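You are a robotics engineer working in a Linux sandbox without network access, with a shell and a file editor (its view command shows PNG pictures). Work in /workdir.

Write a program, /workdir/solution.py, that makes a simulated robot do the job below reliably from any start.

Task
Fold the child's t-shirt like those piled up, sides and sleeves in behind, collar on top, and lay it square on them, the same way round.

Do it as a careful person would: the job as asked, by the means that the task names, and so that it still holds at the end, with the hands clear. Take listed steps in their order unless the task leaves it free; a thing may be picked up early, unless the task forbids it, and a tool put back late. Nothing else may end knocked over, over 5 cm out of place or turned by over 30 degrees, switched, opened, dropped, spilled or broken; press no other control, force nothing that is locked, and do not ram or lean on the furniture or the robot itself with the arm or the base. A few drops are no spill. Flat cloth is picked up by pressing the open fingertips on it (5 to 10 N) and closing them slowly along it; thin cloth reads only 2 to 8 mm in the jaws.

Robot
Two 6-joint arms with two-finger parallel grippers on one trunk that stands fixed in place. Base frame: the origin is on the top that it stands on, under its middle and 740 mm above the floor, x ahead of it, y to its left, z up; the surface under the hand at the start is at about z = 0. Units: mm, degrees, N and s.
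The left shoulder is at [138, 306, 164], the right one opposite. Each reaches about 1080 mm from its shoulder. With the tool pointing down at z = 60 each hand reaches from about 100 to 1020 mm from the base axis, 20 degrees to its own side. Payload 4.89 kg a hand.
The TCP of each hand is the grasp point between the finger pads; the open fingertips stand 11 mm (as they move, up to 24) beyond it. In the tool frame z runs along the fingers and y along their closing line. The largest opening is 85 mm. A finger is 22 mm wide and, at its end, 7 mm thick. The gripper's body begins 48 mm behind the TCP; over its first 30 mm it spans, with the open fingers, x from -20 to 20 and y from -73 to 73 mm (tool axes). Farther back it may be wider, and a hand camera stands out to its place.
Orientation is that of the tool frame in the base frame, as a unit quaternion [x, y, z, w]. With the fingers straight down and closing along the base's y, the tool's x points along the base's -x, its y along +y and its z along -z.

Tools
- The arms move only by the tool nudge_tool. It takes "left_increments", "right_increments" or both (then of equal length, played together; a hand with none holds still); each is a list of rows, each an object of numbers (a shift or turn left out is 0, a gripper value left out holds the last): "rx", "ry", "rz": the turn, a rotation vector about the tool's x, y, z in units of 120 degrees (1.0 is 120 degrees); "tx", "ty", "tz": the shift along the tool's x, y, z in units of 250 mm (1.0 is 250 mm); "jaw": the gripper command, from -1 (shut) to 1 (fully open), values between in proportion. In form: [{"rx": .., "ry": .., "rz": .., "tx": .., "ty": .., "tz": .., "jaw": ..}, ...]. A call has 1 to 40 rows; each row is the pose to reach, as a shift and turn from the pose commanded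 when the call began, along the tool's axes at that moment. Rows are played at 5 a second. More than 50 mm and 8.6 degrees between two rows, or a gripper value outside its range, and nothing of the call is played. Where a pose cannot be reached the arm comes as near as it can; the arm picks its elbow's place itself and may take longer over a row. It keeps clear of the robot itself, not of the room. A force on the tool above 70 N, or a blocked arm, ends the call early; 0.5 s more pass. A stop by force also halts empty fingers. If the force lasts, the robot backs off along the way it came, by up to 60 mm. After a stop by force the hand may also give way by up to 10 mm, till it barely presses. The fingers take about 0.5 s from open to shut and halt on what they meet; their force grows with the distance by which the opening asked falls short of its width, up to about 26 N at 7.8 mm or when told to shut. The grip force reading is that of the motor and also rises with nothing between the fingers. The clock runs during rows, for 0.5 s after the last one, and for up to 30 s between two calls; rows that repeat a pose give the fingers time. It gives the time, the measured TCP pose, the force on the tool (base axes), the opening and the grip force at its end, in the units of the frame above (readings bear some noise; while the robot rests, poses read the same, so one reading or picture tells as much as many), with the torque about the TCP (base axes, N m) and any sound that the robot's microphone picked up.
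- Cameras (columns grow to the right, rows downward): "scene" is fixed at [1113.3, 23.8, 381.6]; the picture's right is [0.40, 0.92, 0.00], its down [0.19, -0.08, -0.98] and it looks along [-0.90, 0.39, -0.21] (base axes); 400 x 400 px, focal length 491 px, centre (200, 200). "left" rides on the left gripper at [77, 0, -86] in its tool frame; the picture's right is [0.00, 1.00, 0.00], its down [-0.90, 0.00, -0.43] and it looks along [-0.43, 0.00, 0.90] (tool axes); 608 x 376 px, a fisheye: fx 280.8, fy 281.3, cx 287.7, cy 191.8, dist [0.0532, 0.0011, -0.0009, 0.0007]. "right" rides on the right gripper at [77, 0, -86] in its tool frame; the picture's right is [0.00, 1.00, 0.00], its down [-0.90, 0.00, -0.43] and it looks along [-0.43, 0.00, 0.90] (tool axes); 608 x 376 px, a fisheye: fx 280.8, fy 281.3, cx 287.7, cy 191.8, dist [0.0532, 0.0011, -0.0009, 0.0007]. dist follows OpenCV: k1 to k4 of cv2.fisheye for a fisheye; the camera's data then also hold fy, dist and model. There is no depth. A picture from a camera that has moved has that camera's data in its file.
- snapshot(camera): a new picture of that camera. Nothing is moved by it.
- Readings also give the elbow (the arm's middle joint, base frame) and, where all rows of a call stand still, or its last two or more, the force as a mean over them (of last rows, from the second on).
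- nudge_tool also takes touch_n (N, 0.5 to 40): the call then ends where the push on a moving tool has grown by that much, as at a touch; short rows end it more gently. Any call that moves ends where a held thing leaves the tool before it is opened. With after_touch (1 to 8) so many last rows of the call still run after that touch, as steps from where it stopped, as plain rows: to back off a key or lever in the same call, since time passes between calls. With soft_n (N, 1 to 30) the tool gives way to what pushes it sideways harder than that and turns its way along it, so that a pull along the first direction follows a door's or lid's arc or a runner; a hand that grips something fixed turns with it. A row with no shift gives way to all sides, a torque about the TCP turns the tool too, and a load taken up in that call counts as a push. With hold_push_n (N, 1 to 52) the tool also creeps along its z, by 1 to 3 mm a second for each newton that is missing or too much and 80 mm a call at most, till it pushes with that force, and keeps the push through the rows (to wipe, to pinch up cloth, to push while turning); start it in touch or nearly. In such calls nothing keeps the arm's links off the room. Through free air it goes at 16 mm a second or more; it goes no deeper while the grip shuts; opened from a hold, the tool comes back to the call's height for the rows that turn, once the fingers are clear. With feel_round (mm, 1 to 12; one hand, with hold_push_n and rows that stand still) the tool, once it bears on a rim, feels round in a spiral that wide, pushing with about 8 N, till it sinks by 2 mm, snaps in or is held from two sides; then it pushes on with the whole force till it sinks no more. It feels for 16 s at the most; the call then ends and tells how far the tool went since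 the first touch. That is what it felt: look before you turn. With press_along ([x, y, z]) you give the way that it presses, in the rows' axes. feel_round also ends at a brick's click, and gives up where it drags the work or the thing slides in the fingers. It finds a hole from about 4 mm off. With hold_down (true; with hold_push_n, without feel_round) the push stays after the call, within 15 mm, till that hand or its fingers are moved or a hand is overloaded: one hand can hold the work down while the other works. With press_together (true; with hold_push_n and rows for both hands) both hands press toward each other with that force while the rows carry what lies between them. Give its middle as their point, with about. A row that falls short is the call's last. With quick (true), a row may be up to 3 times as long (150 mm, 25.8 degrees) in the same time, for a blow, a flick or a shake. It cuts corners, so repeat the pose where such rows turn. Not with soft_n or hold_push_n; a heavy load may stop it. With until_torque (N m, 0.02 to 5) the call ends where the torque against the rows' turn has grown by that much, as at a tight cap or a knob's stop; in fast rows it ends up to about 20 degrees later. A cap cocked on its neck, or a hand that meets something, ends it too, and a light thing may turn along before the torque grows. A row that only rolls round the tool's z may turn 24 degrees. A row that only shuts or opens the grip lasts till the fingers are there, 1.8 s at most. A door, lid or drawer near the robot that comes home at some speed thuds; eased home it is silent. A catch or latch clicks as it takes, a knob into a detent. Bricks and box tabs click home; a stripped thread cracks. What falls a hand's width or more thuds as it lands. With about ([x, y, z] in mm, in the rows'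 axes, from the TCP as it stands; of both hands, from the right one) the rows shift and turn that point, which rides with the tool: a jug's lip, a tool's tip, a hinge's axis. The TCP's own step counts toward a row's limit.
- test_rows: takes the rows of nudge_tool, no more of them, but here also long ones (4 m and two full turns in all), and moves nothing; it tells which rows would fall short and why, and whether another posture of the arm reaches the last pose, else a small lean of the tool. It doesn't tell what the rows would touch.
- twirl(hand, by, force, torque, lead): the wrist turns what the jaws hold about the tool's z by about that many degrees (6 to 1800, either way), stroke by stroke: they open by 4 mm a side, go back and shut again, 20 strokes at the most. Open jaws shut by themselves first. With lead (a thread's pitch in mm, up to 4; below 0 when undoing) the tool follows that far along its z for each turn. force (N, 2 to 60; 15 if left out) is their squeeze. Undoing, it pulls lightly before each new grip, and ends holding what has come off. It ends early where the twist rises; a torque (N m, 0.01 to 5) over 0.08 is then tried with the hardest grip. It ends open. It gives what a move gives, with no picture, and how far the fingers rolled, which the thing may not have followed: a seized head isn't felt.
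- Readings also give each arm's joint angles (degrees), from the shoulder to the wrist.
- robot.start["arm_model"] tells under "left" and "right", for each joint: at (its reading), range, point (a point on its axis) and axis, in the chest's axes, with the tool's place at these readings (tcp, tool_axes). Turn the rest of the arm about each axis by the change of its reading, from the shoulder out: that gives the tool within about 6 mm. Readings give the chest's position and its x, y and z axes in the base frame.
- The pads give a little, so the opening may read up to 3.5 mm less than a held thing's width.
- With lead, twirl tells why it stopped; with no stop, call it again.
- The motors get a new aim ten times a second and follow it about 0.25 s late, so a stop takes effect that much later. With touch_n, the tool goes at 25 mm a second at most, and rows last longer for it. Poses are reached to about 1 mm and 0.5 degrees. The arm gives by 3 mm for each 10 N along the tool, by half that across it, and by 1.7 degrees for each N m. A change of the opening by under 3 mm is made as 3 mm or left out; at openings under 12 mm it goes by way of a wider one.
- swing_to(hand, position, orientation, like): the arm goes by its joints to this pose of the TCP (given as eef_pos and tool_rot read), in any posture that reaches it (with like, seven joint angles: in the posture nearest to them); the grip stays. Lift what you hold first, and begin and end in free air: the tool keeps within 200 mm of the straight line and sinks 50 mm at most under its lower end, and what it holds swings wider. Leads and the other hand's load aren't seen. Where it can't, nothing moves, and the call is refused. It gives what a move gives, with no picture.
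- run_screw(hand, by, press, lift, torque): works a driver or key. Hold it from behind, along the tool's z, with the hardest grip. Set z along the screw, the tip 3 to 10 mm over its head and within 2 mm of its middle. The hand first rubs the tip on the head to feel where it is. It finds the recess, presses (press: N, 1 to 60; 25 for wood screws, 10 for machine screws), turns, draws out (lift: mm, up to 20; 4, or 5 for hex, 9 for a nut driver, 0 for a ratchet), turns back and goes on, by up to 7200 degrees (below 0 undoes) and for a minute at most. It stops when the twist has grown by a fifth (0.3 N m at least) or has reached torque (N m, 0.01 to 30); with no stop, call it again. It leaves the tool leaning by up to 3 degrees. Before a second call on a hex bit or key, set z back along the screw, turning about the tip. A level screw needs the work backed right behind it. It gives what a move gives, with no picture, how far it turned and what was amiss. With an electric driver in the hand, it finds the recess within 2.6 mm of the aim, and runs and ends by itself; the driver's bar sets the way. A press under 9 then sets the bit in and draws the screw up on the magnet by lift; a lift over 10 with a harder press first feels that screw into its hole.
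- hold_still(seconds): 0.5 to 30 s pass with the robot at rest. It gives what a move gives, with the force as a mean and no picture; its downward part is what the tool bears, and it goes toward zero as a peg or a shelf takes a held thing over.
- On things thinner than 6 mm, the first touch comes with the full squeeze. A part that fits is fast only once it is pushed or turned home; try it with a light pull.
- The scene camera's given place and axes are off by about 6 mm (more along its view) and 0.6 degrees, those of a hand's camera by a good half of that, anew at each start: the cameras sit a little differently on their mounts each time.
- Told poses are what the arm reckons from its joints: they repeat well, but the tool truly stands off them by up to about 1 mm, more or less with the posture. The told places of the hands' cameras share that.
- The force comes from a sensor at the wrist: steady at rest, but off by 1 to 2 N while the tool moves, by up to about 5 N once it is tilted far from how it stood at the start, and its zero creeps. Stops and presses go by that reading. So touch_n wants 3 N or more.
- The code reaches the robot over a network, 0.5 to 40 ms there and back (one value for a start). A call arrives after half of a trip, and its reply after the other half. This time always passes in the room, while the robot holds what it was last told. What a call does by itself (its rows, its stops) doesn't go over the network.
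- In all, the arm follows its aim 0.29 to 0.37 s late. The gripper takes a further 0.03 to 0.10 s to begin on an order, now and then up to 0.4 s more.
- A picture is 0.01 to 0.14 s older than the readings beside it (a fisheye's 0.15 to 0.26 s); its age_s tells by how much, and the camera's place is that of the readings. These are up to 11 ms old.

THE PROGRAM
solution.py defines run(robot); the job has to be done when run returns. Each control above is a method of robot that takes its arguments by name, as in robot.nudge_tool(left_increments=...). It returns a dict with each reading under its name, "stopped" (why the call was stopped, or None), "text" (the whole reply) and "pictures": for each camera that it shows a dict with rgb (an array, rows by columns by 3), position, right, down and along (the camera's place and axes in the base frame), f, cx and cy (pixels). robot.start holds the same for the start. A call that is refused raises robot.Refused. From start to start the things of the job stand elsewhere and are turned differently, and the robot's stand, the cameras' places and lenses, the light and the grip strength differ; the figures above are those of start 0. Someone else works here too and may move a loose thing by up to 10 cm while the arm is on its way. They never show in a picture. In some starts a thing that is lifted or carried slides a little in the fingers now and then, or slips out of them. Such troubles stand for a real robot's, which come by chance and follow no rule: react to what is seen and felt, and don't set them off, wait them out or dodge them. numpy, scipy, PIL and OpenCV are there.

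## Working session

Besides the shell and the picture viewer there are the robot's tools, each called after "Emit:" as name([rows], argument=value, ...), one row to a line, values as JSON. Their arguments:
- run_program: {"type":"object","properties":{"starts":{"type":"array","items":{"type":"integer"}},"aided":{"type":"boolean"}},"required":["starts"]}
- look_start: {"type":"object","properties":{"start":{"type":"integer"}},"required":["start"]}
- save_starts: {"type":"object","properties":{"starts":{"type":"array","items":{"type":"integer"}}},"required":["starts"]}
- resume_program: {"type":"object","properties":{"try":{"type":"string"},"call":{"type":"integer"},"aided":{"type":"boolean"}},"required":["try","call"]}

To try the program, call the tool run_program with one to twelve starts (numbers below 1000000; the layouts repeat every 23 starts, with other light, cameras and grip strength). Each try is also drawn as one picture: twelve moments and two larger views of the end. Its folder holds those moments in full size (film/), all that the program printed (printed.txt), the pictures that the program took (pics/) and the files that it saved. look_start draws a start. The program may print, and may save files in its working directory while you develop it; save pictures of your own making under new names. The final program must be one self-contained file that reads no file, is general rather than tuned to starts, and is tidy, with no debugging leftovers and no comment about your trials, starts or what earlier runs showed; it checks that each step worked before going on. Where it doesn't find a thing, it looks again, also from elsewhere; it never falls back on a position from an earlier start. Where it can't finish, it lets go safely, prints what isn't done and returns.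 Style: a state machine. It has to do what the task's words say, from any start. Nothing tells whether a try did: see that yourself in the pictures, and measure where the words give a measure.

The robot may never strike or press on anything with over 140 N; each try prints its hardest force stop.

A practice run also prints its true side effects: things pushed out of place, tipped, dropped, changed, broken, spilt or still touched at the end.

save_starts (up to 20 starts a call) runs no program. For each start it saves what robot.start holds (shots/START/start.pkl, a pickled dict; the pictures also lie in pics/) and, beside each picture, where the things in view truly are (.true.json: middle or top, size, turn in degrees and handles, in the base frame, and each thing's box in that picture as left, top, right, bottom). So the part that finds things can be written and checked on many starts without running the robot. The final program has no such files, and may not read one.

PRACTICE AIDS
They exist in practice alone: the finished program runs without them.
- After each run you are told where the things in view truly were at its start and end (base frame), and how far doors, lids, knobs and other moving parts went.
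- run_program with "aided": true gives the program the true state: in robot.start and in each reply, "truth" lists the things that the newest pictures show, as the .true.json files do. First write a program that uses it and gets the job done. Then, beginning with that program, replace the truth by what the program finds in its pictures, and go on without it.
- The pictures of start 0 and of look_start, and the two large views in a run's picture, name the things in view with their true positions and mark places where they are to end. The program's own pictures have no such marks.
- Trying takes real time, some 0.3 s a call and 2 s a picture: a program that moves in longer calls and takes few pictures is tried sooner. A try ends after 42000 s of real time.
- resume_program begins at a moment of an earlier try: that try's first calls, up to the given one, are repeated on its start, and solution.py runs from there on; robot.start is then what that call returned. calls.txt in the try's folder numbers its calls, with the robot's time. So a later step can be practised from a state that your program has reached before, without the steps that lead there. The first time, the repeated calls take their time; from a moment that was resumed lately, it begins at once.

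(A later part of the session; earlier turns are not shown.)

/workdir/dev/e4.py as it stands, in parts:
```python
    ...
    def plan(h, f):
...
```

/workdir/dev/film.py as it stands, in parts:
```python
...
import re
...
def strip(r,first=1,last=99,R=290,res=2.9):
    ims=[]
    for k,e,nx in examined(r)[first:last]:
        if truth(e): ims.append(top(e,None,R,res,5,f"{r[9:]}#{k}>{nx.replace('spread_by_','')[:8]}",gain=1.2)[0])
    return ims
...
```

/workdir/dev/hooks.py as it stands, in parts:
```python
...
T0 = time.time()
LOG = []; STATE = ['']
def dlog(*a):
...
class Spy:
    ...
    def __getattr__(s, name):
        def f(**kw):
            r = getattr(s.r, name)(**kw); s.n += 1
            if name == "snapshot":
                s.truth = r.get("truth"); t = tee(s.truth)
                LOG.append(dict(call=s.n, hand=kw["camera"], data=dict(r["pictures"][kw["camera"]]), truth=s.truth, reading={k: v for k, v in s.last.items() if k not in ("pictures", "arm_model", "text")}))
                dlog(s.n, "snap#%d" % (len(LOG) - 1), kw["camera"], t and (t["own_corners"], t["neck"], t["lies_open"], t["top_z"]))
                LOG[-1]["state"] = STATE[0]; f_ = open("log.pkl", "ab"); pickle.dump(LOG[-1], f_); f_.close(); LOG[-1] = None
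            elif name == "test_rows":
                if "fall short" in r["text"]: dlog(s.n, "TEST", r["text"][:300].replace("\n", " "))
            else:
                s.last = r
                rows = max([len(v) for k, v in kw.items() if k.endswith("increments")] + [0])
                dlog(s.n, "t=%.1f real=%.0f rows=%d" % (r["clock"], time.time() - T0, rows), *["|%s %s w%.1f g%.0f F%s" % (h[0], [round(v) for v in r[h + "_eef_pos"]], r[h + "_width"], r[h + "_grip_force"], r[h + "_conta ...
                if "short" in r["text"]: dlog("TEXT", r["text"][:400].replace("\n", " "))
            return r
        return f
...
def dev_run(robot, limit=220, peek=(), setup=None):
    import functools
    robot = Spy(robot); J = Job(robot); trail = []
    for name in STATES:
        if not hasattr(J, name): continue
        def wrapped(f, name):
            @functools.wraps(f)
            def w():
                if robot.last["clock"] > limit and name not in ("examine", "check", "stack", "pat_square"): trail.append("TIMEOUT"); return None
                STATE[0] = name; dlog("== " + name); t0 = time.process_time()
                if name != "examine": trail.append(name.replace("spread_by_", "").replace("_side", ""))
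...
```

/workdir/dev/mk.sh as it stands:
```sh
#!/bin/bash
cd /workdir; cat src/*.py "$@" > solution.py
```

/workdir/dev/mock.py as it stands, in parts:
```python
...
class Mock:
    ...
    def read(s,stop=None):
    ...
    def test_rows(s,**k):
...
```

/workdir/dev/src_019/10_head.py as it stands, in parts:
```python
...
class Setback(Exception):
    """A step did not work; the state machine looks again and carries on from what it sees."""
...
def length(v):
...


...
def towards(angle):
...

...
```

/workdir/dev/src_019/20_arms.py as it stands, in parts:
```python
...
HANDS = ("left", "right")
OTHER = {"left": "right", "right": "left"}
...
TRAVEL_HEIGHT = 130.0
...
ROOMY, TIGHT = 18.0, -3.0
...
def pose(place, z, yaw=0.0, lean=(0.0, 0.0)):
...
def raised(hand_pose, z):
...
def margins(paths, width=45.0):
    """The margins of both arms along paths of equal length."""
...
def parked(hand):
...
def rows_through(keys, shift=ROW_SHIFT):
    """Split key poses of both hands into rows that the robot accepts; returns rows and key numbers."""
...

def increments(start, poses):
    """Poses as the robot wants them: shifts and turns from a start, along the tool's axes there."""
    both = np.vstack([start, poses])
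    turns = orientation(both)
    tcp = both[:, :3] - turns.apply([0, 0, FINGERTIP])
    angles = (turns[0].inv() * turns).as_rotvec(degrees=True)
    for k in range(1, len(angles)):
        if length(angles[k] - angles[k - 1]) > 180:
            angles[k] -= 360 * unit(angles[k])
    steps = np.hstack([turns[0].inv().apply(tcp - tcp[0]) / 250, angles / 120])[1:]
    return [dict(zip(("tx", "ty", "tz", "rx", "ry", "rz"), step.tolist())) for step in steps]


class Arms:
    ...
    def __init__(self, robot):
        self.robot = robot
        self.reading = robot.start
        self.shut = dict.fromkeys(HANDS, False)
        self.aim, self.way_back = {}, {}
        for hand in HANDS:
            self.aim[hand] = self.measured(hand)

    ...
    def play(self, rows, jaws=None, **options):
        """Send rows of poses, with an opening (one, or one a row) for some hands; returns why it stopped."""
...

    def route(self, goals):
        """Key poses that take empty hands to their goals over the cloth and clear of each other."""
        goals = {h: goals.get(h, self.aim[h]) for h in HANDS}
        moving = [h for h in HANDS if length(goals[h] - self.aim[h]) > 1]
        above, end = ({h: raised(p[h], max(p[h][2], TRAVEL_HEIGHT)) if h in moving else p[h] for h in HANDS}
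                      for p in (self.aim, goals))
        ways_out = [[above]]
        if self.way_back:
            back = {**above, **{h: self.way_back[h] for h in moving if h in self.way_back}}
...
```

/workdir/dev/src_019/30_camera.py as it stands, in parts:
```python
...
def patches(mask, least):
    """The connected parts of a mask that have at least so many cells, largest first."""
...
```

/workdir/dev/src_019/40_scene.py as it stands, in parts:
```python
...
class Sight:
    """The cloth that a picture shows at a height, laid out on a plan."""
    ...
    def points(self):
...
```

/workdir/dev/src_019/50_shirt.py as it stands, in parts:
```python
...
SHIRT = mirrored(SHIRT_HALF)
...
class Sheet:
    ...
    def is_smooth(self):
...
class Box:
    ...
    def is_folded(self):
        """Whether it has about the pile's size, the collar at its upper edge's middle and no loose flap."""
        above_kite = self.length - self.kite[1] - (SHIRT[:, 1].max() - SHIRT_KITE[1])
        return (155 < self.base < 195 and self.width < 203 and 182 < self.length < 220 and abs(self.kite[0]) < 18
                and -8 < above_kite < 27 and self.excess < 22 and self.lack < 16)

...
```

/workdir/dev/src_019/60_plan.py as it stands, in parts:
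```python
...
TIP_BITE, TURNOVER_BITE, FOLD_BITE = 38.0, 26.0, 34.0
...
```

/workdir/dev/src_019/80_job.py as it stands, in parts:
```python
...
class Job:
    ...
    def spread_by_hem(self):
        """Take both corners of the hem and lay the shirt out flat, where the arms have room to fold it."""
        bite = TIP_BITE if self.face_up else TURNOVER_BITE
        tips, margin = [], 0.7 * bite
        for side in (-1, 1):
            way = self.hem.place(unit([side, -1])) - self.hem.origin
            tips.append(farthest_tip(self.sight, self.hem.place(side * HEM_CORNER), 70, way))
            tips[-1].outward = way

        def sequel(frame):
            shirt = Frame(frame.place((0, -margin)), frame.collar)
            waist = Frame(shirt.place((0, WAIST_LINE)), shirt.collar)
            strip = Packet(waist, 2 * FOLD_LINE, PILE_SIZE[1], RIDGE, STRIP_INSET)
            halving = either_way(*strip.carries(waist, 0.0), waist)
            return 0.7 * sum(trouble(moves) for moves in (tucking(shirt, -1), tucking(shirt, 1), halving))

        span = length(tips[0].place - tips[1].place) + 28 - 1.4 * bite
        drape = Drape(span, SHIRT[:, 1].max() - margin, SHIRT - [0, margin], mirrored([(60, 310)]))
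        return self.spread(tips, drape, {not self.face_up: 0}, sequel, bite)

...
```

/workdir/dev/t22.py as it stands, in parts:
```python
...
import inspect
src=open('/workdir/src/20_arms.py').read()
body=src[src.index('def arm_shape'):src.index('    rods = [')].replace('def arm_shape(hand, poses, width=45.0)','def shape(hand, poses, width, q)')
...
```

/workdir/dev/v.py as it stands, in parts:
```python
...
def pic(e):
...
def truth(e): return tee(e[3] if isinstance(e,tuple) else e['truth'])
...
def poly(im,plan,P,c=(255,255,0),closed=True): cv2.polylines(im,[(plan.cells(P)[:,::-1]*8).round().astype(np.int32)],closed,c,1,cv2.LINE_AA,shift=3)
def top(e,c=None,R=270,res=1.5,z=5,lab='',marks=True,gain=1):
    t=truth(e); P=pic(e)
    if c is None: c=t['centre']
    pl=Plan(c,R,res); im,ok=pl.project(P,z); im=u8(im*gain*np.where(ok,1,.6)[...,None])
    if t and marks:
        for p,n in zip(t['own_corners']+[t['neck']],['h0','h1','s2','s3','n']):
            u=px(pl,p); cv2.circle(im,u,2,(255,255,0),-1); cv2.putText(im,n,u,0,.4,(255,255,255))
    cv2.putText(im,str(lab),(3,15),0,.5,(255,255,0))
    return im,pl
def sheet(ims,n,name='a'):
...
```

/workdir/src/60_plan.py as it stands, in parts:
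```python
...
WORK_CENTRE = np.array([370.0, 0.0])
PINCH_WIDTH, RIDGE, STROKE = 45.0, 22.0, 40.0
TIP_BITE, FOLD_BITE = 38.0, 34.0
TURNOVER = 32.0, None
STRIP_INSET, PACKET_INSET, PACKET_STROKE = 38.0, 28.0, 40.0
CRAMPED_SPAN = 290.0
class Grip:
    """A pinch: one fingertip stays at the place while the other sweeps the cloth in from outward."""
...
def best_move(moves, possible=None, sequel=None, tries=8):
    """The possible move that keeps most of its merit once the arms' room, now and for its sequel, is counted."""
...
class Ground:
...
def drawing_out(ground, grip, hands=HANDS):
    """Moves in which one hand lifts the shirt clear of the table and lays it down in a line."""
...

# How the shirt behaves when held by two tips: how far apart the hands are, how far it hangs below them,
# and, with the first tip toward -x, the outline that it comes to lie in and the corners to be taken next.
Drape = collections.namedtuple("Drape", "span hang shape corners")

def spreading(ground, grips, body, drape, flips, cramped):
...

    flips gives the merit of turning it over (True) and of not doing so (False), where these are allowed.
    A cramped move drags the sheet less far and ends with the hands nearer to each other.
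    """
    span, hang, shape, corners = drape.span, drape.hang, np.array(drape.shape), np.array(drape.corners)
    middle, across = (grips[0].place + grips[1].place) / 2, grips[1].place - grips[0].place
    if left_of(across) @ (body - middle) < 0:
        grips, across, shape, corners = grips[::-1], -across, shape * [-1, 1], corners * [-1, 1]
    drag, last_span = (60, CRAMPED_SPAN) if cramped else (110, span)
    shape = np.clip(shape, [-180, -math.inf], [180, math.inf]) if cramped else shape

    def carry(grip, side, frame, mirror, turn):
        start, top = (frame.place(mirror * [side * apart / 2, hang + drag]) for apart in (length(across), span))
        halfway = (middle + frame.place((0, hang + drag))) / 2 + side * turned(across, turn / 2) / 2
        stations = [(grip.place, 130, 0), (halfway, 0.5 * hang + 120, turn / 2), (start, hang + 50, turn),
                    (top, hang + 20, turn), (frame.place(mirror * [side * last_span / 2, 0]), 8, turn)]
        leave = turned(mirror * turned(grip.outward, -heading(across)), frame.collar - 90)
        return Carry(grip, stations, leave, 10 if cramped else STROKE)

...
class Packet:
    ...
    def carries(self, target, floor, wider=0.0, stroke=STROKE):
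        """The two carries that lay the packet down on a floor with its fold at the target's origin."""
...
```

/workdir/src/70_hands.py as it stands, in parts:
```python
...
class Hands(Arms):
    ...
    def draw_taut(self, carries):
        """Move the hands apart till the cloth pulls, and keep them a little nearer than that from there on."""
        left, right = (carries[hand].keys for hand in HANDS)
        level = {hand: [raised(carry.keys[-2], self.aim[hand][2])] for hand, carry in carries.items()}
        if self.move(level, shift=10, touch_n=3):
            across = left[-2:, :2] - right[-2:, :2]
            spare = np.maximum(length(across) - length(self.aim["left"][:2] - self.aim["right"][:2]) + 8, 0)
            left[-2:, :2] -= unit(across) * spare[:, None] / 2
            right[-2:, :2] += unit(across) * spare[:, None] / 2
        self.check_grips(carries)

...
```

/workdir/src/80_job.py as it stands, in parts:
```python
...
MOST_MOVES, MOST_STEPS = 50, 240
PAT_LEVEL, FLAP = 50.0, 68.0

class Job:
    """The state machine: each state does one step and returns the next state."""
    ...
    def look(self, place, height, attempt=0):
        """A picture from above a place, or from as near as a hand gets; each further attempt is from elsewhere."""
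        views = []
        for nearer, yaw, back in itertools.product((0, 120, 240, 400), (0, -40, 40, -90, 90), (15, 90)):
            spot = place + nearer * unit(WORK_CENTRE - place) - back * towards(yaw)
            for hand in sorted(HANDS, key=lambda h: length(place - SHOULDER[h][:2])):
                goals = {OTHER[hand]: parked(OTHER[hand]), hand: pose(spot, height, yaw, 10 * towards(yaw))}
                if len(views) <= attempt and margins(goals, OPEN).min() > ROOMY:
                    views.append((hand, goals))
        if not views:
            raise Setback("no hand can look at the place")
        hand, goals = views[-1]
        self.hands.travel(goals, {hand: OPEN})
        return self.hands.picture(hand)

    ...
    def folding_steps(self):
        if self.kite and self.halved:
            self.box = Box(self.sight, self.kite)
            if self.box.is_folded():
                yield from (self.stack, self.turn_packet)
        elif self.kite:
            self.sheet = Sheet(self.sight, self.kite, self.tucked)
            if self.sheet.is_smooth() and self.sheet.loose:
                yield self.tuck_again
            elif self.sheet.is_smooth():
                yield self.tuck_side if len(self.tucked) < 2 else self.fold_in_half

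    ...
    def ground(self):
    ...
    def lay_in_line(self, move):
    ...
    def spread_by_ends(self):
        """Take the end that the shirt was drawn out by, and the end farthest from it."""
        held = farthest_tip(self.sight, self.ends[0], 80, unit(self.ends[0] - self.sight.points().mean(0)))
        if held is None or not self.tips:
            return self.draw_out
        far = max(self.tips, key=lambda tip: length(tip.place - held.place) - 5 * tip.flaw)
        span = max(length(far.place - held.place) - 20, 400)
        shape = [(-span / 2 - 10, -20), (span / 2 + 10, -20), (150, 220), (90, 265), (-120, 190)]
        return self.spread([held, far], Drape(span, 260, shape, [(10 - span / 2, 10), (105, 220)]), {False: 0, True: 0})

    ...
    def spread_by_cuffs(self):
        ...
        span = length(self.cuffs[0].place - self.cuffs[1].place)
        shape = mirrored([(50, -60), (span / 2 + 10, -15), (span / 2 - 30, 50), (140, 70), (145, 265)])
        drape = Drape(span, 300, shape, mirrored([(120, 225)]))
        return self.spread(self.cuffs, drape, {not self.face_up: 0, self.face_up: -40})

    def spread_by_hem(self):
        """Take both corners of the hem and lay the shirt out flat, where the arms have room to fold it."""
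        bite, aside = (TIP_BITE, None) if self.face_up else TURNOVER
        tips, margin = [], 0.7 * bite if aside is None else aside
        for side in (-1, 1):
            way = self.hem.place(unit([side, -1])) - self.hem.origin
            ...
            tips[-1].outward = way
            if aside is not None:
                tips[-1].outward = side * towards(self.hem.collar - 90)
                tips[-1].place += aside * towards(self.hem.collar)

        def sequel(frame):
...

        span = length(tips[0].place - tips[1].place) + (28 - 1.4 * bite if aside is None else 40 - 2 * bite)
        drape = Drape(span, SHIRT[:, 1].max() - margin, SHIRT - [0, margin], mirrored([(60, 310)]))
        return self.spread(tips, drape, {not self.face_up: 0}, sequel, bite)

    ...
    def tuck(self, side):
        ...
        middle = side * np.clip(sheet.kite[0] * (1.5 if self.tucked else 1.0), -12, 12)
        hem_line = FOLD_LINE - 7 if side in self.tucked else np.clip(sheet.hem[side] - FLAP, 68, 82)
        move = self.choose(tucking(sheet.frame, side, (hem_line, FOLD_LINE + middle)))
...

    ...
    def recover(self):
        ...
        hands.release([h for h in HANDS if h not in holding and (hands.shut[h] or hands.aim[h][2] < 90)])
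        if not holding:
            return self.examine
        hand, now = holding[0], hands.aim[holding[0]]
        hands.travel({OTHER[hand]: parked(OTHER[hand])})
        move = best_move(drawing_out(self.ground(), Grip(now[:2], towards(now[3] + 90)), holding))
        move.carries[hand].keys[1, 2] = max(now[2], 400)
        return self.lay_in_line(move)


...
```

```bash
cd /workdir; python - <<'E'
def sub(f,a,b,n=1):
    s=open(f).read(); assert s.count(a)>=1,(f,a); open(f,'w').write(s.replace(a,b) if n==0 else s.replace(a,b,n))
A,S,P,H,J='src/20_arms.py','src/50_shirt.py','src/60_plan.py','src/70_hands.py','src/80_job.py'
s=open(A).read(); a=s.index('    def route(self, goals):')
s=s[:a]+'''    def routes(self, goals):
        """Rows that take the hands to their goals over the cloth, those with most room for the arms first."""
        goals = {h: goals.get(h, self.aim[h]) for h in HANDS}
        moving = [h for h in HANDS if length(goals[h] - self.aim[h]) > 1]
        above, end = ({h: raised(p[h], max(p[h][2], TRAVEL_HEIGHT)) if h in moving else p[h] for h in HANDS}
                      for p in (self.aim, goals))
        ways_out = [[above]]
        if self.way_back:
            back = {**above, **{h: self.way_back[h] for h in moving if h in self.way_back}}
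            ways_out += [[back], [above, back]]
        routes = []
        for way_out in ways_out:
            start = way_out[-1]
            aside = {h: parked(h) if h in moving else start[h] for h in HANDS}
            detours = [[]] + [[{**start, h: end[h]}] for h in moving] + [[aside]]
            for hand in moving:
                upright = pose(start[hand] + 0.3 * (end[hand] - start[hand]) + [60, 0, 0, 0, 0, 0], 330, start[hand][3])
                detours += [[{**start, hand: aside[hand]}, {**end, hand: aside[hand]}],
                            [{**start, hand: aside[hand]}, aside], [{**start, hand: upright}]]
            routes += [[self.aim, *way_out, *detour, end, goals] for detour in detours]
        tight = []
        for stops in sorted(routes, key=len):
            stops = [b for a, b in zip(stops, stops[1:]) if any(length(a[h] - b[h]) > 1 for h in HANDS)] or [goals]
            rows = rows_through({h: [self.aim[h]] + [stop[h] for stop in stops] for h in HANDS})
            lack = np.maximum(ROOMY - margins(rows), 0)
            if lack.any():
                tight.append(((lack ** 2).sum() + len(lack), rows))
            else:
                yield rows
        yield from (rows for _, rows in sorted(tight, key=lambda route: route[0]))

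    def would_follow(self, rows):
        """Ask the robot whether its arms could follow rows of poses from where they are."""
        call = {hand + "_increments": [dict(row, jaw=0.0) for row in increments(self.aim[hand], thinned(poses, 40))]
                for hand, poses in rows.items()}
        try:
            return "fall short" not in self.robot.test_rows(**call)["text"]
        except self.robot.Refused:
            return True

    def can_follow(self, paths):
        """Whether the arms could get to the start of these paths and follow them."""
        count = max(len(path) for path in paths.values())
        paths = {h: paths.get(h, np.tile(parked(h), (count, 1))) for h in HANDS}
        route = next(self.routes({h: paths[h][0] for h in HANDS}))
        return self.would_follow({h: np.vstack([thinned(route[h], 41 - count), paths[h][1:]]) for h in HANDS})

    def travel(self, goals, jaws=None):
        """Take the hands to their goals; jaws that open do so at the end."""
        rows = next(filter(self.would_follow, itertools.islice(self.routes(goals), 12)), None)
        if rows is None:
            raise Setback("the arms find no way to their goals")
        late = np.arange(len(rows["left"]), 0, -1) <= 2
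        self.way_back = {}
        stopped = self.play(rows, {h: np.where(late, width, min(max(self.width(h), 30), width))
                                   for h, width in (jaws or {}).items()})
        if stopped:
            raise Setback(stopped)

    def make_room(self):
        """If the arms are hemmed in, raise, shift and lean the hands a little, whichever way frees them most."""
        if margins(self.aim)[0] < 2 * ROOMY:
            steps = dict(zip(HANDS, self.chance.uniform([-60, -60, 0, -15, -15, -15], [60, 60, 50, 15, 15, 15], (2, 400, 6))))
            room = sum(np.minimum(margins({h: self.aim[h] + part * steps[h] for h in HANDS}), 60) for part in (0.1, 0.4, 1))
            ways = (rows_through({h: [self.aim[h], self.aim[h] + steps[h][k]] for h in HANDS}) for k in np.argsort(-room)[:20])
            rows = next(filter(self.would_follow, ways), None)
            if rows:
                self.play(rows)
'''
s=s.replace('''def increments(start, poses):''','''def thinned(poses, most):
    return poses[np.linspace(len(poses) - 1, 0, min(len(poses), most)).round().astype(int)[::-1]]


def increments(start, poses):''')
s=s.replace('''        self.aim, self.way_back = {}, {}
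''','''        self.aim, self.way_back = {}, {}
        self.chance = np.random.default_rng(0)
''')
open(A,'w').write(s)
sub(H,'''        level = {hand: [raised(carry.keys[-2], self.aim[hand][2])] for hand, carry in carries.items()}
        if self.move(level, shift=10, touch_n=3):''','''        if self.move({hand: carry.keys[-2:-1] for hand, carry in carries.items()}, shift=10, touch_n=3):''')
sub(P,'''# How the shirt behaves when held by two tips: how far apart the hands are, how far it hangs below them,
# and, with the first tip toward -x, the outline that it comes to lie in and the corners to be taken next.
Drape = collections.namedtuple("Drape", "span hang shape corners")''','''# How the shirt is held by two tips: how far apart the hands go, by how much less at the end, how far it hangs below
# them, and, with the first tip toward -x, the outline that it comes to lie in and the corners to be taken next.
Drape = collections.namedtuple("Drape", "span slack hang shape corners")''')
sub(P,'(60, CRAMPED_SPAN) if cramped else (110, span)','(60, min(CRAMPED_SPAN, span - drape.slack)) if cramped else (110, span - drape.slack)')
sub(P,'(start, hang + 50, turn),','(start, hang + 45, turn),')
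sub(P,'(top, hang + 20, turn)','(top, hang + 25, turn)')
sub(P,'TIP_BITE, FOLD_BITE = 38.0, 34.0\nTURNOVER = 32.0, None','TIP_BITE, TURNOVER_BITE, FOLD_BITE = 38.0, 32.0, 34.0')
sub(J,'Drape(span, 260, shape','Drape(span, 25, 260, shape')
sub(J,'Drape(span, 300, shape','Drape(span, 30, 300, shape')
sub(J,'Drape(span, SHIRT[:, 1]','Drape(span, 0, SHIRT[:, 1]')
sub(J,'''        bite, aside = (TIP_BITE, None) if self.face_up else TURNOVER
        tips, margin = [], 0.7 * bite if aside is None else aside
''','''        bite = TIP_BITE if self.face_up else TURNOVER_BITE
        tips, margin = [], 0.7 * bite
''')
sub(J,'''            if aside is not None:
                tips[-1].outward = side * towards(self.hem.collar - 90)
                tips[-1].place += aside * towards(self.hem.collar)
''','')
sub(J,'''(28 - 1.4 * bite if aside is None else 40 - 2 * bite)''','''28 - 1.4 * bite''')
sub(J,'PAT_LEVEL, FLAP = 50.0, 68.0','PAT_LEVEL, FLAP = 58.0, 65.0')
sub(J,'np.clip(sheet.hem[side] - FLAP, 68, 82)','np.clip(sheet.hem[side] - FLAP, 72, 83)')
sub(J,'''            if self.sheet.is_smooth() and self.sheet.loose:
                yield self.tuck_again
            elif self.sheet.is_smooth():
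                yield self.tuck_side''','''            if self.sheet.is_smooth() and self.sheet.loose:
                yield self.tuck_again
            if self.sheet.is_smooth() and max(self.sheet.excess.values()) < 32:
                yield self.tuck_side''')
sub(S,'155 < self.base < 195','150 < self.base < 195')
sub(J,'''        if not holding:
            return self.examine
        hand, now = holding[0], hands.aim[holding[0]]
        hands.travel({OTHER[hand]: parked(OTHER[hand])})
        move = best_move(drawing_out(self.ground(), Grip(now[:2], towards(now[3] + 90)), holding))
        move.carries[hand].keys[1, 2] = max(now[2], 400)
        return self.lay_in_line(move)
''','''        hands.make_room()
        if not holding:
            return self.examine
        hand = holding[0]
        hands.travel({OTHER[hand]: parked(OTHER[hand]), hand: raised(hands.aim[hand], max(hands.aim[hand][2], 400))})
        hands.travel({hand: pose(WORK_CENTRE, 450)})
        move = best_move(drawing_out(self.ground(), Grip(WORK_CENTRE, (0, 1)), holding), hands.can_follow)
        move.carries[hand].keys[1, 2] = 450
        return self.lay_in_line(move)
''')
E
sed -n '/def recover/,$p' src/80_job.py
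```

```text
    def recover(self):
        """Put down whatever the hands still hold, without dropping it."""
        hands = self.hands
        if self.failures["recover"]:
            hands.put_down()
        holding = [h for h in HANDS if hands.holds(h) and hands.aim[h][2] > 90][:1]
        hands.release([h for h in HANDS if h not in holding and (hands.shut[h] or hands.aim[h][2] < 90)])
        hands.make_room()
        if not holding:
            return self.examine
        hand = holding[0]
        hands.travel({OTHER[hand]: parked(OTHER[hand]), hand: raised(hands.aim[hand], max(hands.aim[hand][2], 400))})
        hands.travel({hand: pose(WORK_CENTRE, 450)})
        move = best_move(drawing_out(self.ground(), Grip(WORK_CENTRE, (0, 1)), holding), hands.can_follow)
        move.carries[hand].keys[1, 2] = 450
        return self.lay_in_line(move)


def run(robot):
    Job(robot).run()
```

```bash
cd /workdir; python - <<'E'
def sub(f,a,b,n=1):
    s=open(f).read(); assert s.count(a)>=1,(f,a); open(f,'w').write(s.replace(a,b) if n==0 else s.replace(a,b,n))
J='src/80_job.py'
sub(J,'if self.failures["recover"]:','if self.failures["recover"] > 1:')
sub(J,'''        views = []
        for nearer''','''        views, attempt = [], attempt + self.failures[self.state.__name__]
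        for nearer''')
sub('dev/v.py',"    if c is None: c=t['centre']\n","    if c is None: c=t['centre'] if t else centre(e)\n")
sub('dev/v.py',"def top(e,","""def centre(e):
    d=e['data']; p=np.array(d['position']); a=np.array(d['along']); c=p[:2]-a[:2]*p[2]/a[2]
    S=Sight(pic(e),c,420,5); ps=patches(S.cloth,1000)
    if not ps: return c
    m=min(ps,key=lambda m:length(S.plan.points[m].mean(0)-np.array(e.get('where',c)))); P=S.plan.points[m]
    return (P.min(0)+P.max(0))/2
def top(e,""")
sub('dev/film.py',"        if truth(e): ims.append","        ims.append")
sub('dev/hooks.py','LOG[-1]["state"] = STATE[0];','LOG[-1]["state"] = STATE[0]; LOG[-1]["where"] = JOB[0].where;')
sub('dev/hooks.py',"LOG = []; STATE = ['']","LOG = []; STATE = ['']; JOB = [None]")
sub('dev/hooks.py',"J = Job(robot); trail = []","J = JOB[0] = Job(robot); trail = []")
sub('dev/hooks.py','r["text"][:400].replace("\\n", " ")','[np.round(JOB[0].hands.aim[h]).tolist() for h in HANDS], r["text"][r["text"].find("hand out of") - 6:][:300].replace("\\n", " ")')
E
cat > dev/b7.py <<'E'

def run(robot):
    dev_run(robot, 520)
E
cd dev; export OMP_NUM_THREADS=1; (timeout 500 python mock.py 0 11 > m1.txt 2>&1 &); timeout 500 python mock.py 6 13d; sleep 15; cat m1.txt
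```

```text
done: the shirt lies folded on the pile
6 t=184 survey draw_out (320,140,-90 m41 l0) ends (260,-40,15 m40 l4) cuffs (420,-180,120 m29 l14) hem (240,-200,45 m26 l11) 14s tuck (221,-218,45 m-1 l1) tuck (221,-218,44 m0 l0) fold_in_half (300,-80,45 m-11 l6) 23s stack ROOM-2:lay/lay (318,-700,41 m-53 l55) check pat_square (l[30, 0]) check
done: the shirt lies folded on the pile
13 t=232 survey draw_out (120,80,-60 m1 l1) ends (100,-100,-15 m-23 l51) ROOM-17:look/see_shirt corner cuffs (140,-240,45 m-57 l19) 12s 12s hem (180,140,-90 m-100 l40) 9s hem ROOM0:take/spread (120,-60,-45 m-81 l22) 22s tuck (101,-40,-45 m-12 l16) tuck (101,-40,-45 m-6 l9) fold_in_half (140,-120,-30 m-49 l17) 33s stack (492,-15,135 m-36 l32) 7s check pat_square (l[0, 0]) check
done: the shirt lies folded on the pile
0 t=174 survey draw_out (360,-160,90 m46 l0) ends (280,40,-30 m47 l0) corner cuffs (260,80,-30 m44 l0) hem (500,-60,135 m38 l1) tuck (518,-79,134 m0 l0) tuck (519,-79,134 m0 l0) fold_in_half (440,-60,135 m26 l6) 8s stack (775,216,131 m-14 l22) check pat_square (l[0, 0]) check
done: the shirt lies folded on the pile
11 t=188 survey draw_out (120,60,-60 m-14 l7) ends (80,-20,-30 m-45 l14) cuffs (320,-280,135 m-141 l47) 16s hem (120,-60,-45 m-85 l22) 13s tuck (101,-40,-45 m-13 l16) tuck (100,-40,-45 m-6 l9) fold_in_half (140,-120,-45 m-34 l17) 9s stack (430,-52,115 m-17 l22) check pat_square (l[0, 0]) check
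```

```bash
cd /workdir; dev/mk.sh dev/hooks.py dev/b7.py; python -c "import solution"
```

```text
(no output)
```

Emit:
run_program(starts=[276,278,280,281,283,288,291,295,310,333,312,335])

```text
start 276: the program ran to its end; ended at 234 s after 119 calls; force stops 0; side effects: none; picture: runs/021_start276/film.png
truly, at the start (base frame, mm): small t-shirt middle [474.0, 533.0, 32.0], its own corners (two of the hem, then the upper outer ends) [[561.0, 481.0, 6.0], [511.0, 555.0, 2.0], [479.0, 634.0, 3.0], [428.0, 444.0, 1.0]], the middle of its top edge [380.0, 583.0, 9.0], 23% lying open; folded t-shirt middle [708.0, 291.0, 30.0], turned 42.0 degrees; folded t-shirt middle [709.0, 288.0, 10.0], turned 40.0 degrees
truly, at the end (base frame, mm): small t-shirt middle [718.0, 291.0, 53.0], its own corners (two of the hem, then the upper outer ends) [[651.0, 330.0, 53.0], [730.0, 365.0, 52.0], [677.0, 330.0, 46.0], [697.0, 331.0, 65.0]], the middle of its top edge [649.0, 367.0, 42.0], 29% lying open
done: the shirt lies folded on the pile
survey draw_out ends corner cuffs hem tuck tuck fold_in_half stack check pat_square check pat_square check t=234

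start 278: the program ran to its end; ended at 225 s after 120 calls; force stops 0; side effects: none; picture: runs/021_start278/film.png
truly, at the start (base frame, mm): small t-shirt middle [529.0, 561.0, 32.0], its own corners (two of the hem, then the upper outer ends) [[616.0, 509.0, 6.0], [566.0, 583.0, 2.0], [534.0, 663.0, 3.0], [483.0, 472.0, 1.0]], the middle of its top edge [436.0, 611.0, 9.0], 23% lying open
truly, at the end (base frame, mm): small t-shirt middle [689.0, 344.0, 52.0], its own corners (two of the hem, then the upper outer ends) [[594.0, 351.0, 49.0], [644.0, 437.0, 45.0], [635.0, 350.0, 46.0], [667.0, 377.0, 57.0]], the middle of its top edge [619.0, 409.0, 42.0], 28% lying open
done: the shirt lies folded on the pile
survey draw_out ends corner cuffs hem tuck tuck fold_in_half stack check pat_square check pat_square check t=225

start 280: the program ran to its end; ended at 239 s after 132 calls; force stops 0; side effects: none; picture: runs/021_start280/film.png
truly, at the start (base frame, mm): small t-shirt middle [485.0, 547.0, 32.0], its own corners (two of the hem, then the upper outer ends) [[577.0, 504.0, 6.0], [519.0, 572.0, 2.0], [479.0, 648.0, 3.0], [448.0, 453.0, 1.0]], the middle of its top edge [386.0, 586.0, 9.0], 23% lying open; folded t-shirt middle [718.0, 303.0, 30.0], turned 39.0 degrees; folded t-shirt middle [719.0, 299.0, 10.0], turned 37.0 degrees
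truly, at the end (base frame, mm): small t-shirt middle [713.0, 301.0, 52.0], its own corners (two of the hem, then the upper outer ends) [[629.0, 346.0, 50.0], [687.0, 407.0, 43.0], [681.0, 363.0, 49.0], [691.0, 337.0, 53.0]], the middle of its top edge [669.0, 376.0, 47.0], 29% lying open
done: the shirt lies folded on the pile
survey draw_out ends corner cuffs hem tuck tuck fold_in_half stack check pat_square check pat_square check pat_square check t=239

start 281: the program ran to its end; ended at 287 s after 143 calls; force stops 0; side effects: none; picture: runs/021_start281/film.png
truly, at the start (base frame, mm): small t-shirt middle [522.0, -255.0, 32.0], its own corners (two of the hem, then the upper outer ends) [[447.0, -323.0, 6.0], [532.0, -296.0, 2.0], [618.0, -290.0, 3.0], [450.0, -184.0, 1.0]], the middle of its top edge [597.0, -180.0, 9.0], 23% lying open; folded t-shirt middle [330.0, -500.0, 30.0], turned -48.0 degrees; folded t-shirt middle [326.0, -500.0, 10.0], turned -49.0 degrees
truly, at the end (base frame, mm): small t-shirt middle [322.0, -504.0, 53.0], its own corners (two of the hem, then the upper outer ends) [[353.0, -424.0, 48.0], [417.0, -472.0, 53.0], [332.0, -454.0, 52.0], [371.0, -497.0, 61.0]], the middle of its top edge [392.0, -442.0, 46.0], 27% lying open; folded t-shirt middle [330.0, -500.0, 30.0], turned -48.0 degrees; folded t-shirt middle [326.0, -500.0, 10.0], turned -49.0 degrees
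done: the shirt lies folded on the pile
survey draw_out ends cuffs cuffs hem hem unroll_hem tuck tuck fold_in_half stack check pat_square check t=287

start 283: the program ran to its end; ended at 528 s after 272 calls; force stops 0; side effects: none; picture: runs/021_start283/film.png
truly, at the start (base frame, mm): small t-shirt middle [477.0, 497.0, 32.0], its own corners (two of the hem, then the upper outer ends) [[574.0, 467.0, 6.0], [507.0, 527.0, 2.0], [457.0, 596.0, 3.0], [454.0, 399.0, 1.0]], the middle of its top edge [374.0, 522.0, 9.0], 23% lying open; folded t-shirt middle [701.0, 311.0, 30.0], turned 37.0 degrees; folded t-shirt middle [702.0, 307.0, 10.0], turned 36.0 degrees
truly, at the end (base frame, mm): small t-shirt middle [331.0, 33.0, 8.0], its own corners (two of the hem, then the upper outer ends) [[119.0, 39.0, 2.0], [152.0, -38.0, 2.0], [422.0, 96.0, 1.0], [402.0, 25.0, 7.0]], the middle of its top edge [501.0, 70.0, 2.0], 54% lying open
not done: the shirt does not lie neatly folded on the pile
survey draw_out ends corner cuffs hem tuck tuck fold_in_half stack check pat_square check pat_square check pat_square check lift_off ends corner cuffs corner cuffs draw_out ends corner cuffs hem cuffs hem tuck tuck TIMEOUT t=528

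start 288: the program ran to its end; ended at 528 s after 260 calls; force stops 0; side effects: none; picture: runs/021_start288/film.png
truly, at the start (base frame, mm): small t-shirt middle [556.0, -315.0, 32.0], its own corners (two of the hem, then the upper outer ends) [[505.0, -403.0, 6.0], [578.0, -352.0, 2.0], [657.0, -319.0, 3.0], [465.0, -271.0, 1.0]], the middle of its top edge [604.0, -221.0, 9.0], 23% lying open; folded t-shirt middle [328.0, -486.0, 30.0], turned -46.0 degrees; folded t-shirt middle [325.0, -487.0, 10.0], turned -47.0 degrees
truly, at the end (base frame, mm): small t-shirt middle [382.0, -62.0, 7.0], its own corners (two of the hem, then the upper outer ends) [[563.0, 37.0, 2.0], [499.0, 95.0, 2.0], [334.0, -163.0, 1.0], [278.0, -97.0, 8.0]], the middle of its top edge [260.0, -186.0, 2.0], 52% lying open; folded t-shirt middle [328.0, -486.0, 30.0], turned -46.0 degrees; folded t-shirt middle [325.0, -487.0, 10.0], turned -47.0 degrees
not done: the shirt does not lie neatly folded on the pile
survey draw_out ends cuffs tuck draw_out ends cuffs hem tuck tuck fold_in_half stack check pat_square check pat_square check pat_square check lift_off ends corner cuffs corner cuffs hem tuck tuck TIMEOUT t=528

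start 291: the program ran to its end; ended at 248 s after 114 calls; force stops 0; side effects: none; picture: runs/021_start291/film.png
truly, at the start (base frame, mm): small t-shirt middle [618.0, -416.0, 32.0], its own corners (two of the hem, then the upper outer ends) [[556.0, -496.0, 6.0], [635.0, -455.0, 2.0], [718.0, -432.0, 3.0], [534.0, -360.0, 1.0]], the middle of its top edge [677.0, -328.0, 9.0], 23% lying open; folded t-shirt middle [392.0, -604.0, 30.0], turned -61.0 degrees; folded t-shirt middle [387.0, -606.0, 10.0], turned -63.0 degrees
truly, at the end (base frame, mm): small t-shirt middle [384.0, -611.0, 55.0], its own corners (two of the hem, then the upper outer ends) [[421.0, -535.0, 61.0], [478.0, -612.0, 49.0], [425.0, -577.0, 47.0], [432.0, -574.0, 59.0]], the middle of its top edge [472.0, -569.0, 42.0], 30% lying open; folded t-shirt middle [392.0, -604.0, 30.0], turned -61.0 degrees; folded t-shirt middle [387.0, -606.0, 10.0], turned -63.0 degrees
done: the shirt lies folded on the pile
survey draw_out ends cuffs hem tuck tuck fold_in_half stack check pat_square check t=248

start 295: the program ran to its end; ended at 642 s after 308 calls; force stops 1, the hardest at 92 N; side effects: none; picture: runs/021_start295/film.png
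truly, at the start (base frame, mm): small t-shirt middle [528.0, -250.0, 32.0], its own corners (two of the hem, then the upper outer ends) [[479.0, -338.0, 6.0], [551.0, -286.0, 2.0], [630.0, -252.0, 3.0], [437.0, -206.0, 1.0]], the middle of its top edge [575.0, -155.0, 9.0], 23% lying open; folded t-shirt middle [312.0, -486.0, 30.0], turned -34.0 degrees; folded t-shirt middle [306.0, -485.0, 10.0], turned -36.0 degrees
truly, at the end (base frame, mm): small t-shirt middle [310.0, -513.0, 54.0], its own corners (two of the hem, then the upper outer ends) [[318.0, -417.0, 49.0], [389.0, -483.0, 53.0], [356.0, -469.0, 47.0], [344.0, -484.0, 56.0]], the middle of its top edge [371.0, -434.0, 42.0], 29% lying open; folded t-shirt middle [328.0, -507.0, 30.0], turned -42.0 degrees; folded t-shirt middle [310.0, -488.0, 10.0], turned -37.0 degrees
tuck_side: stopped in row 14 (right hand): the force on the tool passed its limit at 92 N (the readings are from after the stop); the commanded pose is now the measured one
stack: the left hand holds too little cloth
not done: the shirt does not lie neatly folded on the pile
survey draw_out ends cuffs hem tuck recover tuck tuck tuck_again tuck_again fold_in_half stack recover stack check pat_square check pat_square check pat_square check lift_off ends corner cuffs corner cuffs hem tuck tuck fold_in_half stack check pat_square check pat_square check pat_square check TIMEOUT t=642

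start 310: the program ran to its end; ended at 540 s after 323 calls; force stops 0; side effects: child tee is still touched; picture: runs/021_start310/film.png
truly, at the start (base frame, mm): small t-shirt middle [189.0, 210.0, 32.0], its own corners (two of the hem, then the upper outer ends) [[270.0, 149.0, 6.0], [228.0, 228.0, 2.0], [205.0, 311.0, 3.0], [134.0, 126.0, 1.0]], the middle of its top edge [102.0, 270.0, 9.0], 23% lying open; folded t-shirt middle [385.0, 43.0, 30.0], turned 26.0 degrees; folded t-shirt middle [388.0, 38.0, 10.0], turned 25.0 degrees
truly, at the end (base frame, mm): small t-shirt middle [173.0, -217.0, 6.0], its own corners (two of the hem, then the upper outer ends) [[10.0, -337.0, 33.0], [256.0, -441.0, -4.0], [382.0, -154.0, 4.0], [25.0, -99.0, 1.0]], the middle of its top edge [208.0, -48.0, 2.0], 86% lying open
spread_by_hem: the left hand fell short
spread_by_hem: the arms have no room for the move
examine: the arms find no way to their goals
not done: the shirt is not folded and on the pile
survey draw_out ends cuffs cuffs hem recover hem recover draw_out ends corner cuffs recover hem survey survey survey survey TIMEOUT t=540

start 333: the program ran to its end; ended at 400 s after 187 calls; force stops 0; side effects: none; picture: runs/021_start333/film.png
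truly, at the start (base frame, mm): small t-shirt middle [189.0, 210.0, 32.0], its own corners (two of the hem, then the upper outer ends) [[270.0, 149.0, 6.0], [228.0, 228.0, 2.0], [205.0, 311.0, 3.0], [134.0, 126.0, 1.0]], the middle of its top edge [102.0, 270.0, 9.0], 23% lying open; folded t-shirt middle [385.0, 43.0, 30.0], turned 26.0 degrees; folded t-shirt middle [388.0, 38.0, 10.0], turned 25.0 degrees
truly, at the end (base frame, mm): small t-shirt middle [394.0, 30.0, 54.0], its own corners (two of the hem, then the upper outer ends) [[296.0, 67.0, 54.0], [387.0, 104.0, 56.0], [378.0, 81.0, 51.0], [365.0, 78.0, 53.0]], the middle of its top edge [357.0, 123.0, 42.0], 30% lying open
spread_by_cuffs: the left hand fell short
done: the shirt lies folded on the pile
survey draw_out ends cuffs recover ends corner cuffs hem tuck tuck fold_in_half stack check pat_square check pat_square check t=400

start 312: the program ran to its end; ended at 295 s after 128 calls; force stops 0; side effects: none; picture: runs/021_start312/film.png
truly, at the start (base frame, mm): small t-shirt middle [208.0, 184.0, 32.0], its own corners (two of the hem, then the upper outer ends) [[298.0, 136.0, 6.0], [244.0, 207.0, 2.0], [208.0, 285.0, 3.0], [166.0, 92.0, 1.0]], the middle of its top edge [112.0, 229.0, 9.0], 23% lying open; folded t-shirt middle [420.0, 58.0, 30.0], turned 47.0 degrees; folded t-shirt middle [420.0, 55.0, 10.0], turned 46.0 degrees
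truly, at the end (base frame, mm): small t-shirt middle [421.0, 54.0, 54.0], its own corners (two of the hem, then the upper outer ends) [[324.0, 56.0, 60.0], [421.0, 146.0, 65.0], [381.0, 111.0, 49.0], [377.0, 93.0, 49.0]], the middle of its top edge [344.0, 124.0, 43.0], 31% lying open
stack: the left hand fell short
done: the shirt lies folded on the pile
survey draw_out ends cuffs hem tuck tuck fold_in_half stack recover check pat_square check pat_square check t=295

start 335: the program ran to its end; ended at 527 s after 212 calls; force stops 0; side effects: none; picture: runs/021_start335/film.png
truly, at the start (base frame, mm): small t-shirt middle [208.0, 184.0, 32.0], its own corners (two of the hem, then the upper outer ends) [[298.0, 136.0, 6.0], [244.0, 207.0, 2.0], [208.0, 285.0, 3.0], [166.0, 92.0, 1.0]], the middle of its top edge [112.0, 229.0, 9.0], 23% lying open; folded t-shirt middle [420.0, 58.0, 30.0], turned 47.0 degrees; folded t-shirt middle [420.0, 55.0, 10.0], turned 46.0 degrees
truly, at the end (base frame, mm): small t-shirt middle [173.0, -228.0, 6.0], its own corners (two of the hem, then the upper outer ends) [[109.0, -39.0, 10.0], [-65.0, -225.0, 2.0], [163.0, -161.0, 9.0], [354.0, -165.0, 16.0]], the middle of its top edge [287.0, -343.0, 1.0], 66% lying open
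spread_by_corner: the arms have no room for the move
not done: the shirt is not folded and on the pile
survey draw_out ends corner cuffs corner cuffs cuffs hem corner cuffs corner cuffs recover draw_out ends cuffs hem hem corner cuffs TIMEOUT t=527
```

```bash
cd /workdir/dev; export OMP_NUM_THREADS=1; python log.py 021; rm -f ../view/a.png; python fin.py 021 276 278 280 281 291 333 312 283 288 295
```

```text
276 |hem [k-7,-7 l3 h142,146 e7,6] T [k0,-6 l7 h139,83 e2,7] T [k-1,-2 l4 h83,80 e7,9] H (159/165+9x384 k-3,107 e11 l4) (175/162+24x201 k-2,104 e7 l7) S (182/161+38x201 k-5,109 e8 l10) P (174/164+23x198 k-4,106 e6 l6) P (174/163+22x198 k-4,106 e6 l6)
278 |hem [k-6,-6 l2 h145,144 e9,5] T [k7,-4 l5 h138,82 e3,11] T [k9,-3 l1 h85,84 e5,11] H (164/169+3x385 k9,107 e4 l3) (183/162+31x203 k12,111 e5 l11) S (178/164+30x194 k9,113 e8 l8) P (174/161+23x193 k8,111 e6 l6) P (173/162+20x193 k9,111 e5 l6)
280 |hem [k-3,-2 l1 h141,153 e10,12] T [k9,-4 l5 h143,86 e7,12] T [k5,2 l6 h87,83 e9,13] H (158/170+2x389 k3,106 e6 l5) (188/158+49x203 k2,110 e12 l13) S (190/166+50x199 k3,120 e13 l11) P (187/165+31x196 k1,118 e5 l10) P (186/164+30x195 k2,118 e7 l9) P (186/164+31x195 k3,118 e7 l9) (188/166+33x196 k6,120 e8 l9) (184/164+29x195 k2,119 e5 l9)
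281 |hem |hem flip [k-1,-20 l20 h143,145 e22,23] UNROLL [k-2,6 l1 h142,146 e16,13] T [k3,12 l4 h139,92 e13,15] T [k2,14 l5 h87,84 e16,15] H (161/173+0x394 k1,97 e6 l6) (171/154+29x198 k1,98 e6 l8) S (177/163+27x203 k0,108 e6 l8) P (176/165+19x204 k2,109 e5 l6)
283 |hem [k-11,2 l0 h147,146 e13,12] T [k-16,5 l1 h144,95 e19,16] T [k-14,1 l0 h99,83 e19,13] H (174/183+2x390 k-16,108 e8 l4) (187/175+21x209 k-16,108 e4 l7) S (197/181+27x204 k-20,116 e8 l9) P (189/179+22x204 k-21,117 e6 l6) P (188/178+21x204 k-21,115 e7 l6) P (186/178+18x204 k-21,116 e6 l6) (190/178+21x205 k-21,119 e6 l7) (186/178+17x205 k-21,118 e5 l7) LIFT . . . . . . . . . |hem . |hem [k14,-2 l0 h146,152 e5,17] T [k6,3 l1 h142,91 e7,17] T [k9,5 l0 h97,85 e14,19]
288 T [k-1,-3 l16 h136,82 e11,2] . . . |hem [k-4,-4 l0 h145,145 e9,8] T [k1,-3 l2 h140,86 e7,11] T [k0,-2 l2 h93,85 e12,10] H (166/177+6x389 k-1,111 e9 l4) (188/165+40x205 k8,107 e9 l11) S (200/170+44x200 k-3,122 e9 l13) P (198/170+38x200 k-1,122 e5 l13) P (197/172+37x199 k-1,121 e5 l12) P (196/170+35x199 k-2,120 e4 l12) (197/172+37x201 k-1,123 e5 l12) (194/170+33x197 k-1,119 e4 l12) LIFT . . . . . |hem [k9,-4 l0 h143,147 e5,14] T [k2,-2 l2 h141,95 e6,14] T [k-4,1 l1 h90,83 e11,15]
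291 |hem [k-2,-4 l0 h144,148 e5,11] T [k5,-1 l5 h140,86 e6,17] T [k5,0 l4 h91,85 e11,13] H (165/176+3x388 k5,107 e7 l7) (185/160+45x204 k14,107 e13 l11) S (182/173+27x202 k7,104 e11 l7) P (178/172+22x201 k7,104 e7 l6)
295 |hem [k-5,-6 l0 h142,150 e9,11] T !stopped in row 14 (rig [k1,-8 l11 h129,137 e3,5] T [k-11,-2 l2 h144,86 e12,10] T [k9,-1 l2 h89,89 e9,32] AGAIN [k12,0 l1 h81,88 e12,39] AGAIN [k-1,0 l1 h85,83 e18,11] H (177/166+20x392 k7,111 e7 l5) (199/180+43x212 k0,110 e14 l9) S !the left hand holds to (198/182+41x206 k1,107 e12 l10) S (196/181+46x200 k2,111 e17 l9) P (194/182+31x202 k3,113 e10 l8) P (194/181+28x202 k2,112 e7 l8) P (192/182+23x204 k3,114 e6 l7) (192/182+22x204 k3,115 e6 l7) (192/181+22x205 k3,114 e4 l7) LIFT . . . . . |hem [k-2,-1 l1 h143,143 e15,5] T [k-4,2 l2 h142,87 e13,5] T [k-9,4 l2 h82,81 e18,6] H (169/165+19x385 k-7,101 e11 l6) (189/172+30x214 k-3,107 e7 l8) S (188/171+40x201 k-3,107 e14 l9) P (185/172+29x201 k-2,107 e8 l7) P (183/171+28x201 k-2,107 e9 l7) P (181/170+25x201 k-1,108 e10 l6) (182/169+28x202 k0,109 e9 l7) (181/170+23x203 k-1,109 e7 l6)
310 |hem !the left hand fell sho [k-4,-2 l18 h121,147 e76,14 nosleeve] |hem !the arms have no room [k-6,-2 l17 h123,145 e80,14 nosleeve] . . . . |hem . . . .
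312 |hem [k-3,-6 l-1 h147,147 e10,11] T [k1,1 l5 h139,88 e10,15] T [k-3,3 l0 h90,86 e10,16] H (170/178+4x391 k-2,107 e7 l5) (183/168+32x208 k5,104 e10 l8) S !the left hand fell sho (194/166+51x209 k0,112 e12 l13) P (186/168+30x209 k-1,113 e5 l9) P (184/168+27x208 k0,112 e4 l9)
333 |hem [k1,-5 l8 h143,136 e7,17] T [k-2,2 l4 h135,84 e15,12] T [k-6,4 l10 h83,68 e13,12] H (161/151+29x388 k-9,103 e11 l6) (202/165+62x209 k11,110 e15 l13) S (188/167+51x203 k5,110 e17 l8) P (183/166+32x205 k4,112 e7 l7) P (181/167+25x204 k4,112 e5 l7)
335 |hem [k-3,-5 l30 h141,143 e5,3 nosleeve] . . . . . . . |hem [k-8,-9 l7 h140,141 e8,3 nosleeve] |hem [k-3,-8 l6 h144,138 e7,5 nosleeve] . .
276 beyond pile box (left,bottom,right,top) [-6, 1, 7, -1] 
278 beyond pile box (left,bottom,right,top) [2, -3, -2, -2] 
280 beyond pile box (left,bottom,right,top) [11, -3, -1, -1] 
281 beyond pile box (left,bottom,right,top) [3, 10, -2, 0] 
291 beyond pile box (left,bottom,right,top) [4, 5, 8, -2] 
333 beyond pile box (left,bottom,right,top) [5, 13, 3, -8] 
312 beyond pile box (left,bottom,right,top) [260, -71, -258, 75] 
283 beyond pile box (left,bottom,right,top) [4, 18, 9, -11] 
288 beyond pile box (left,bottom,right,top) [16, 16, 5, -16] 
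295 beyond pile box (left,bottom,right,top) [-1, 16, 11, -13] 
```

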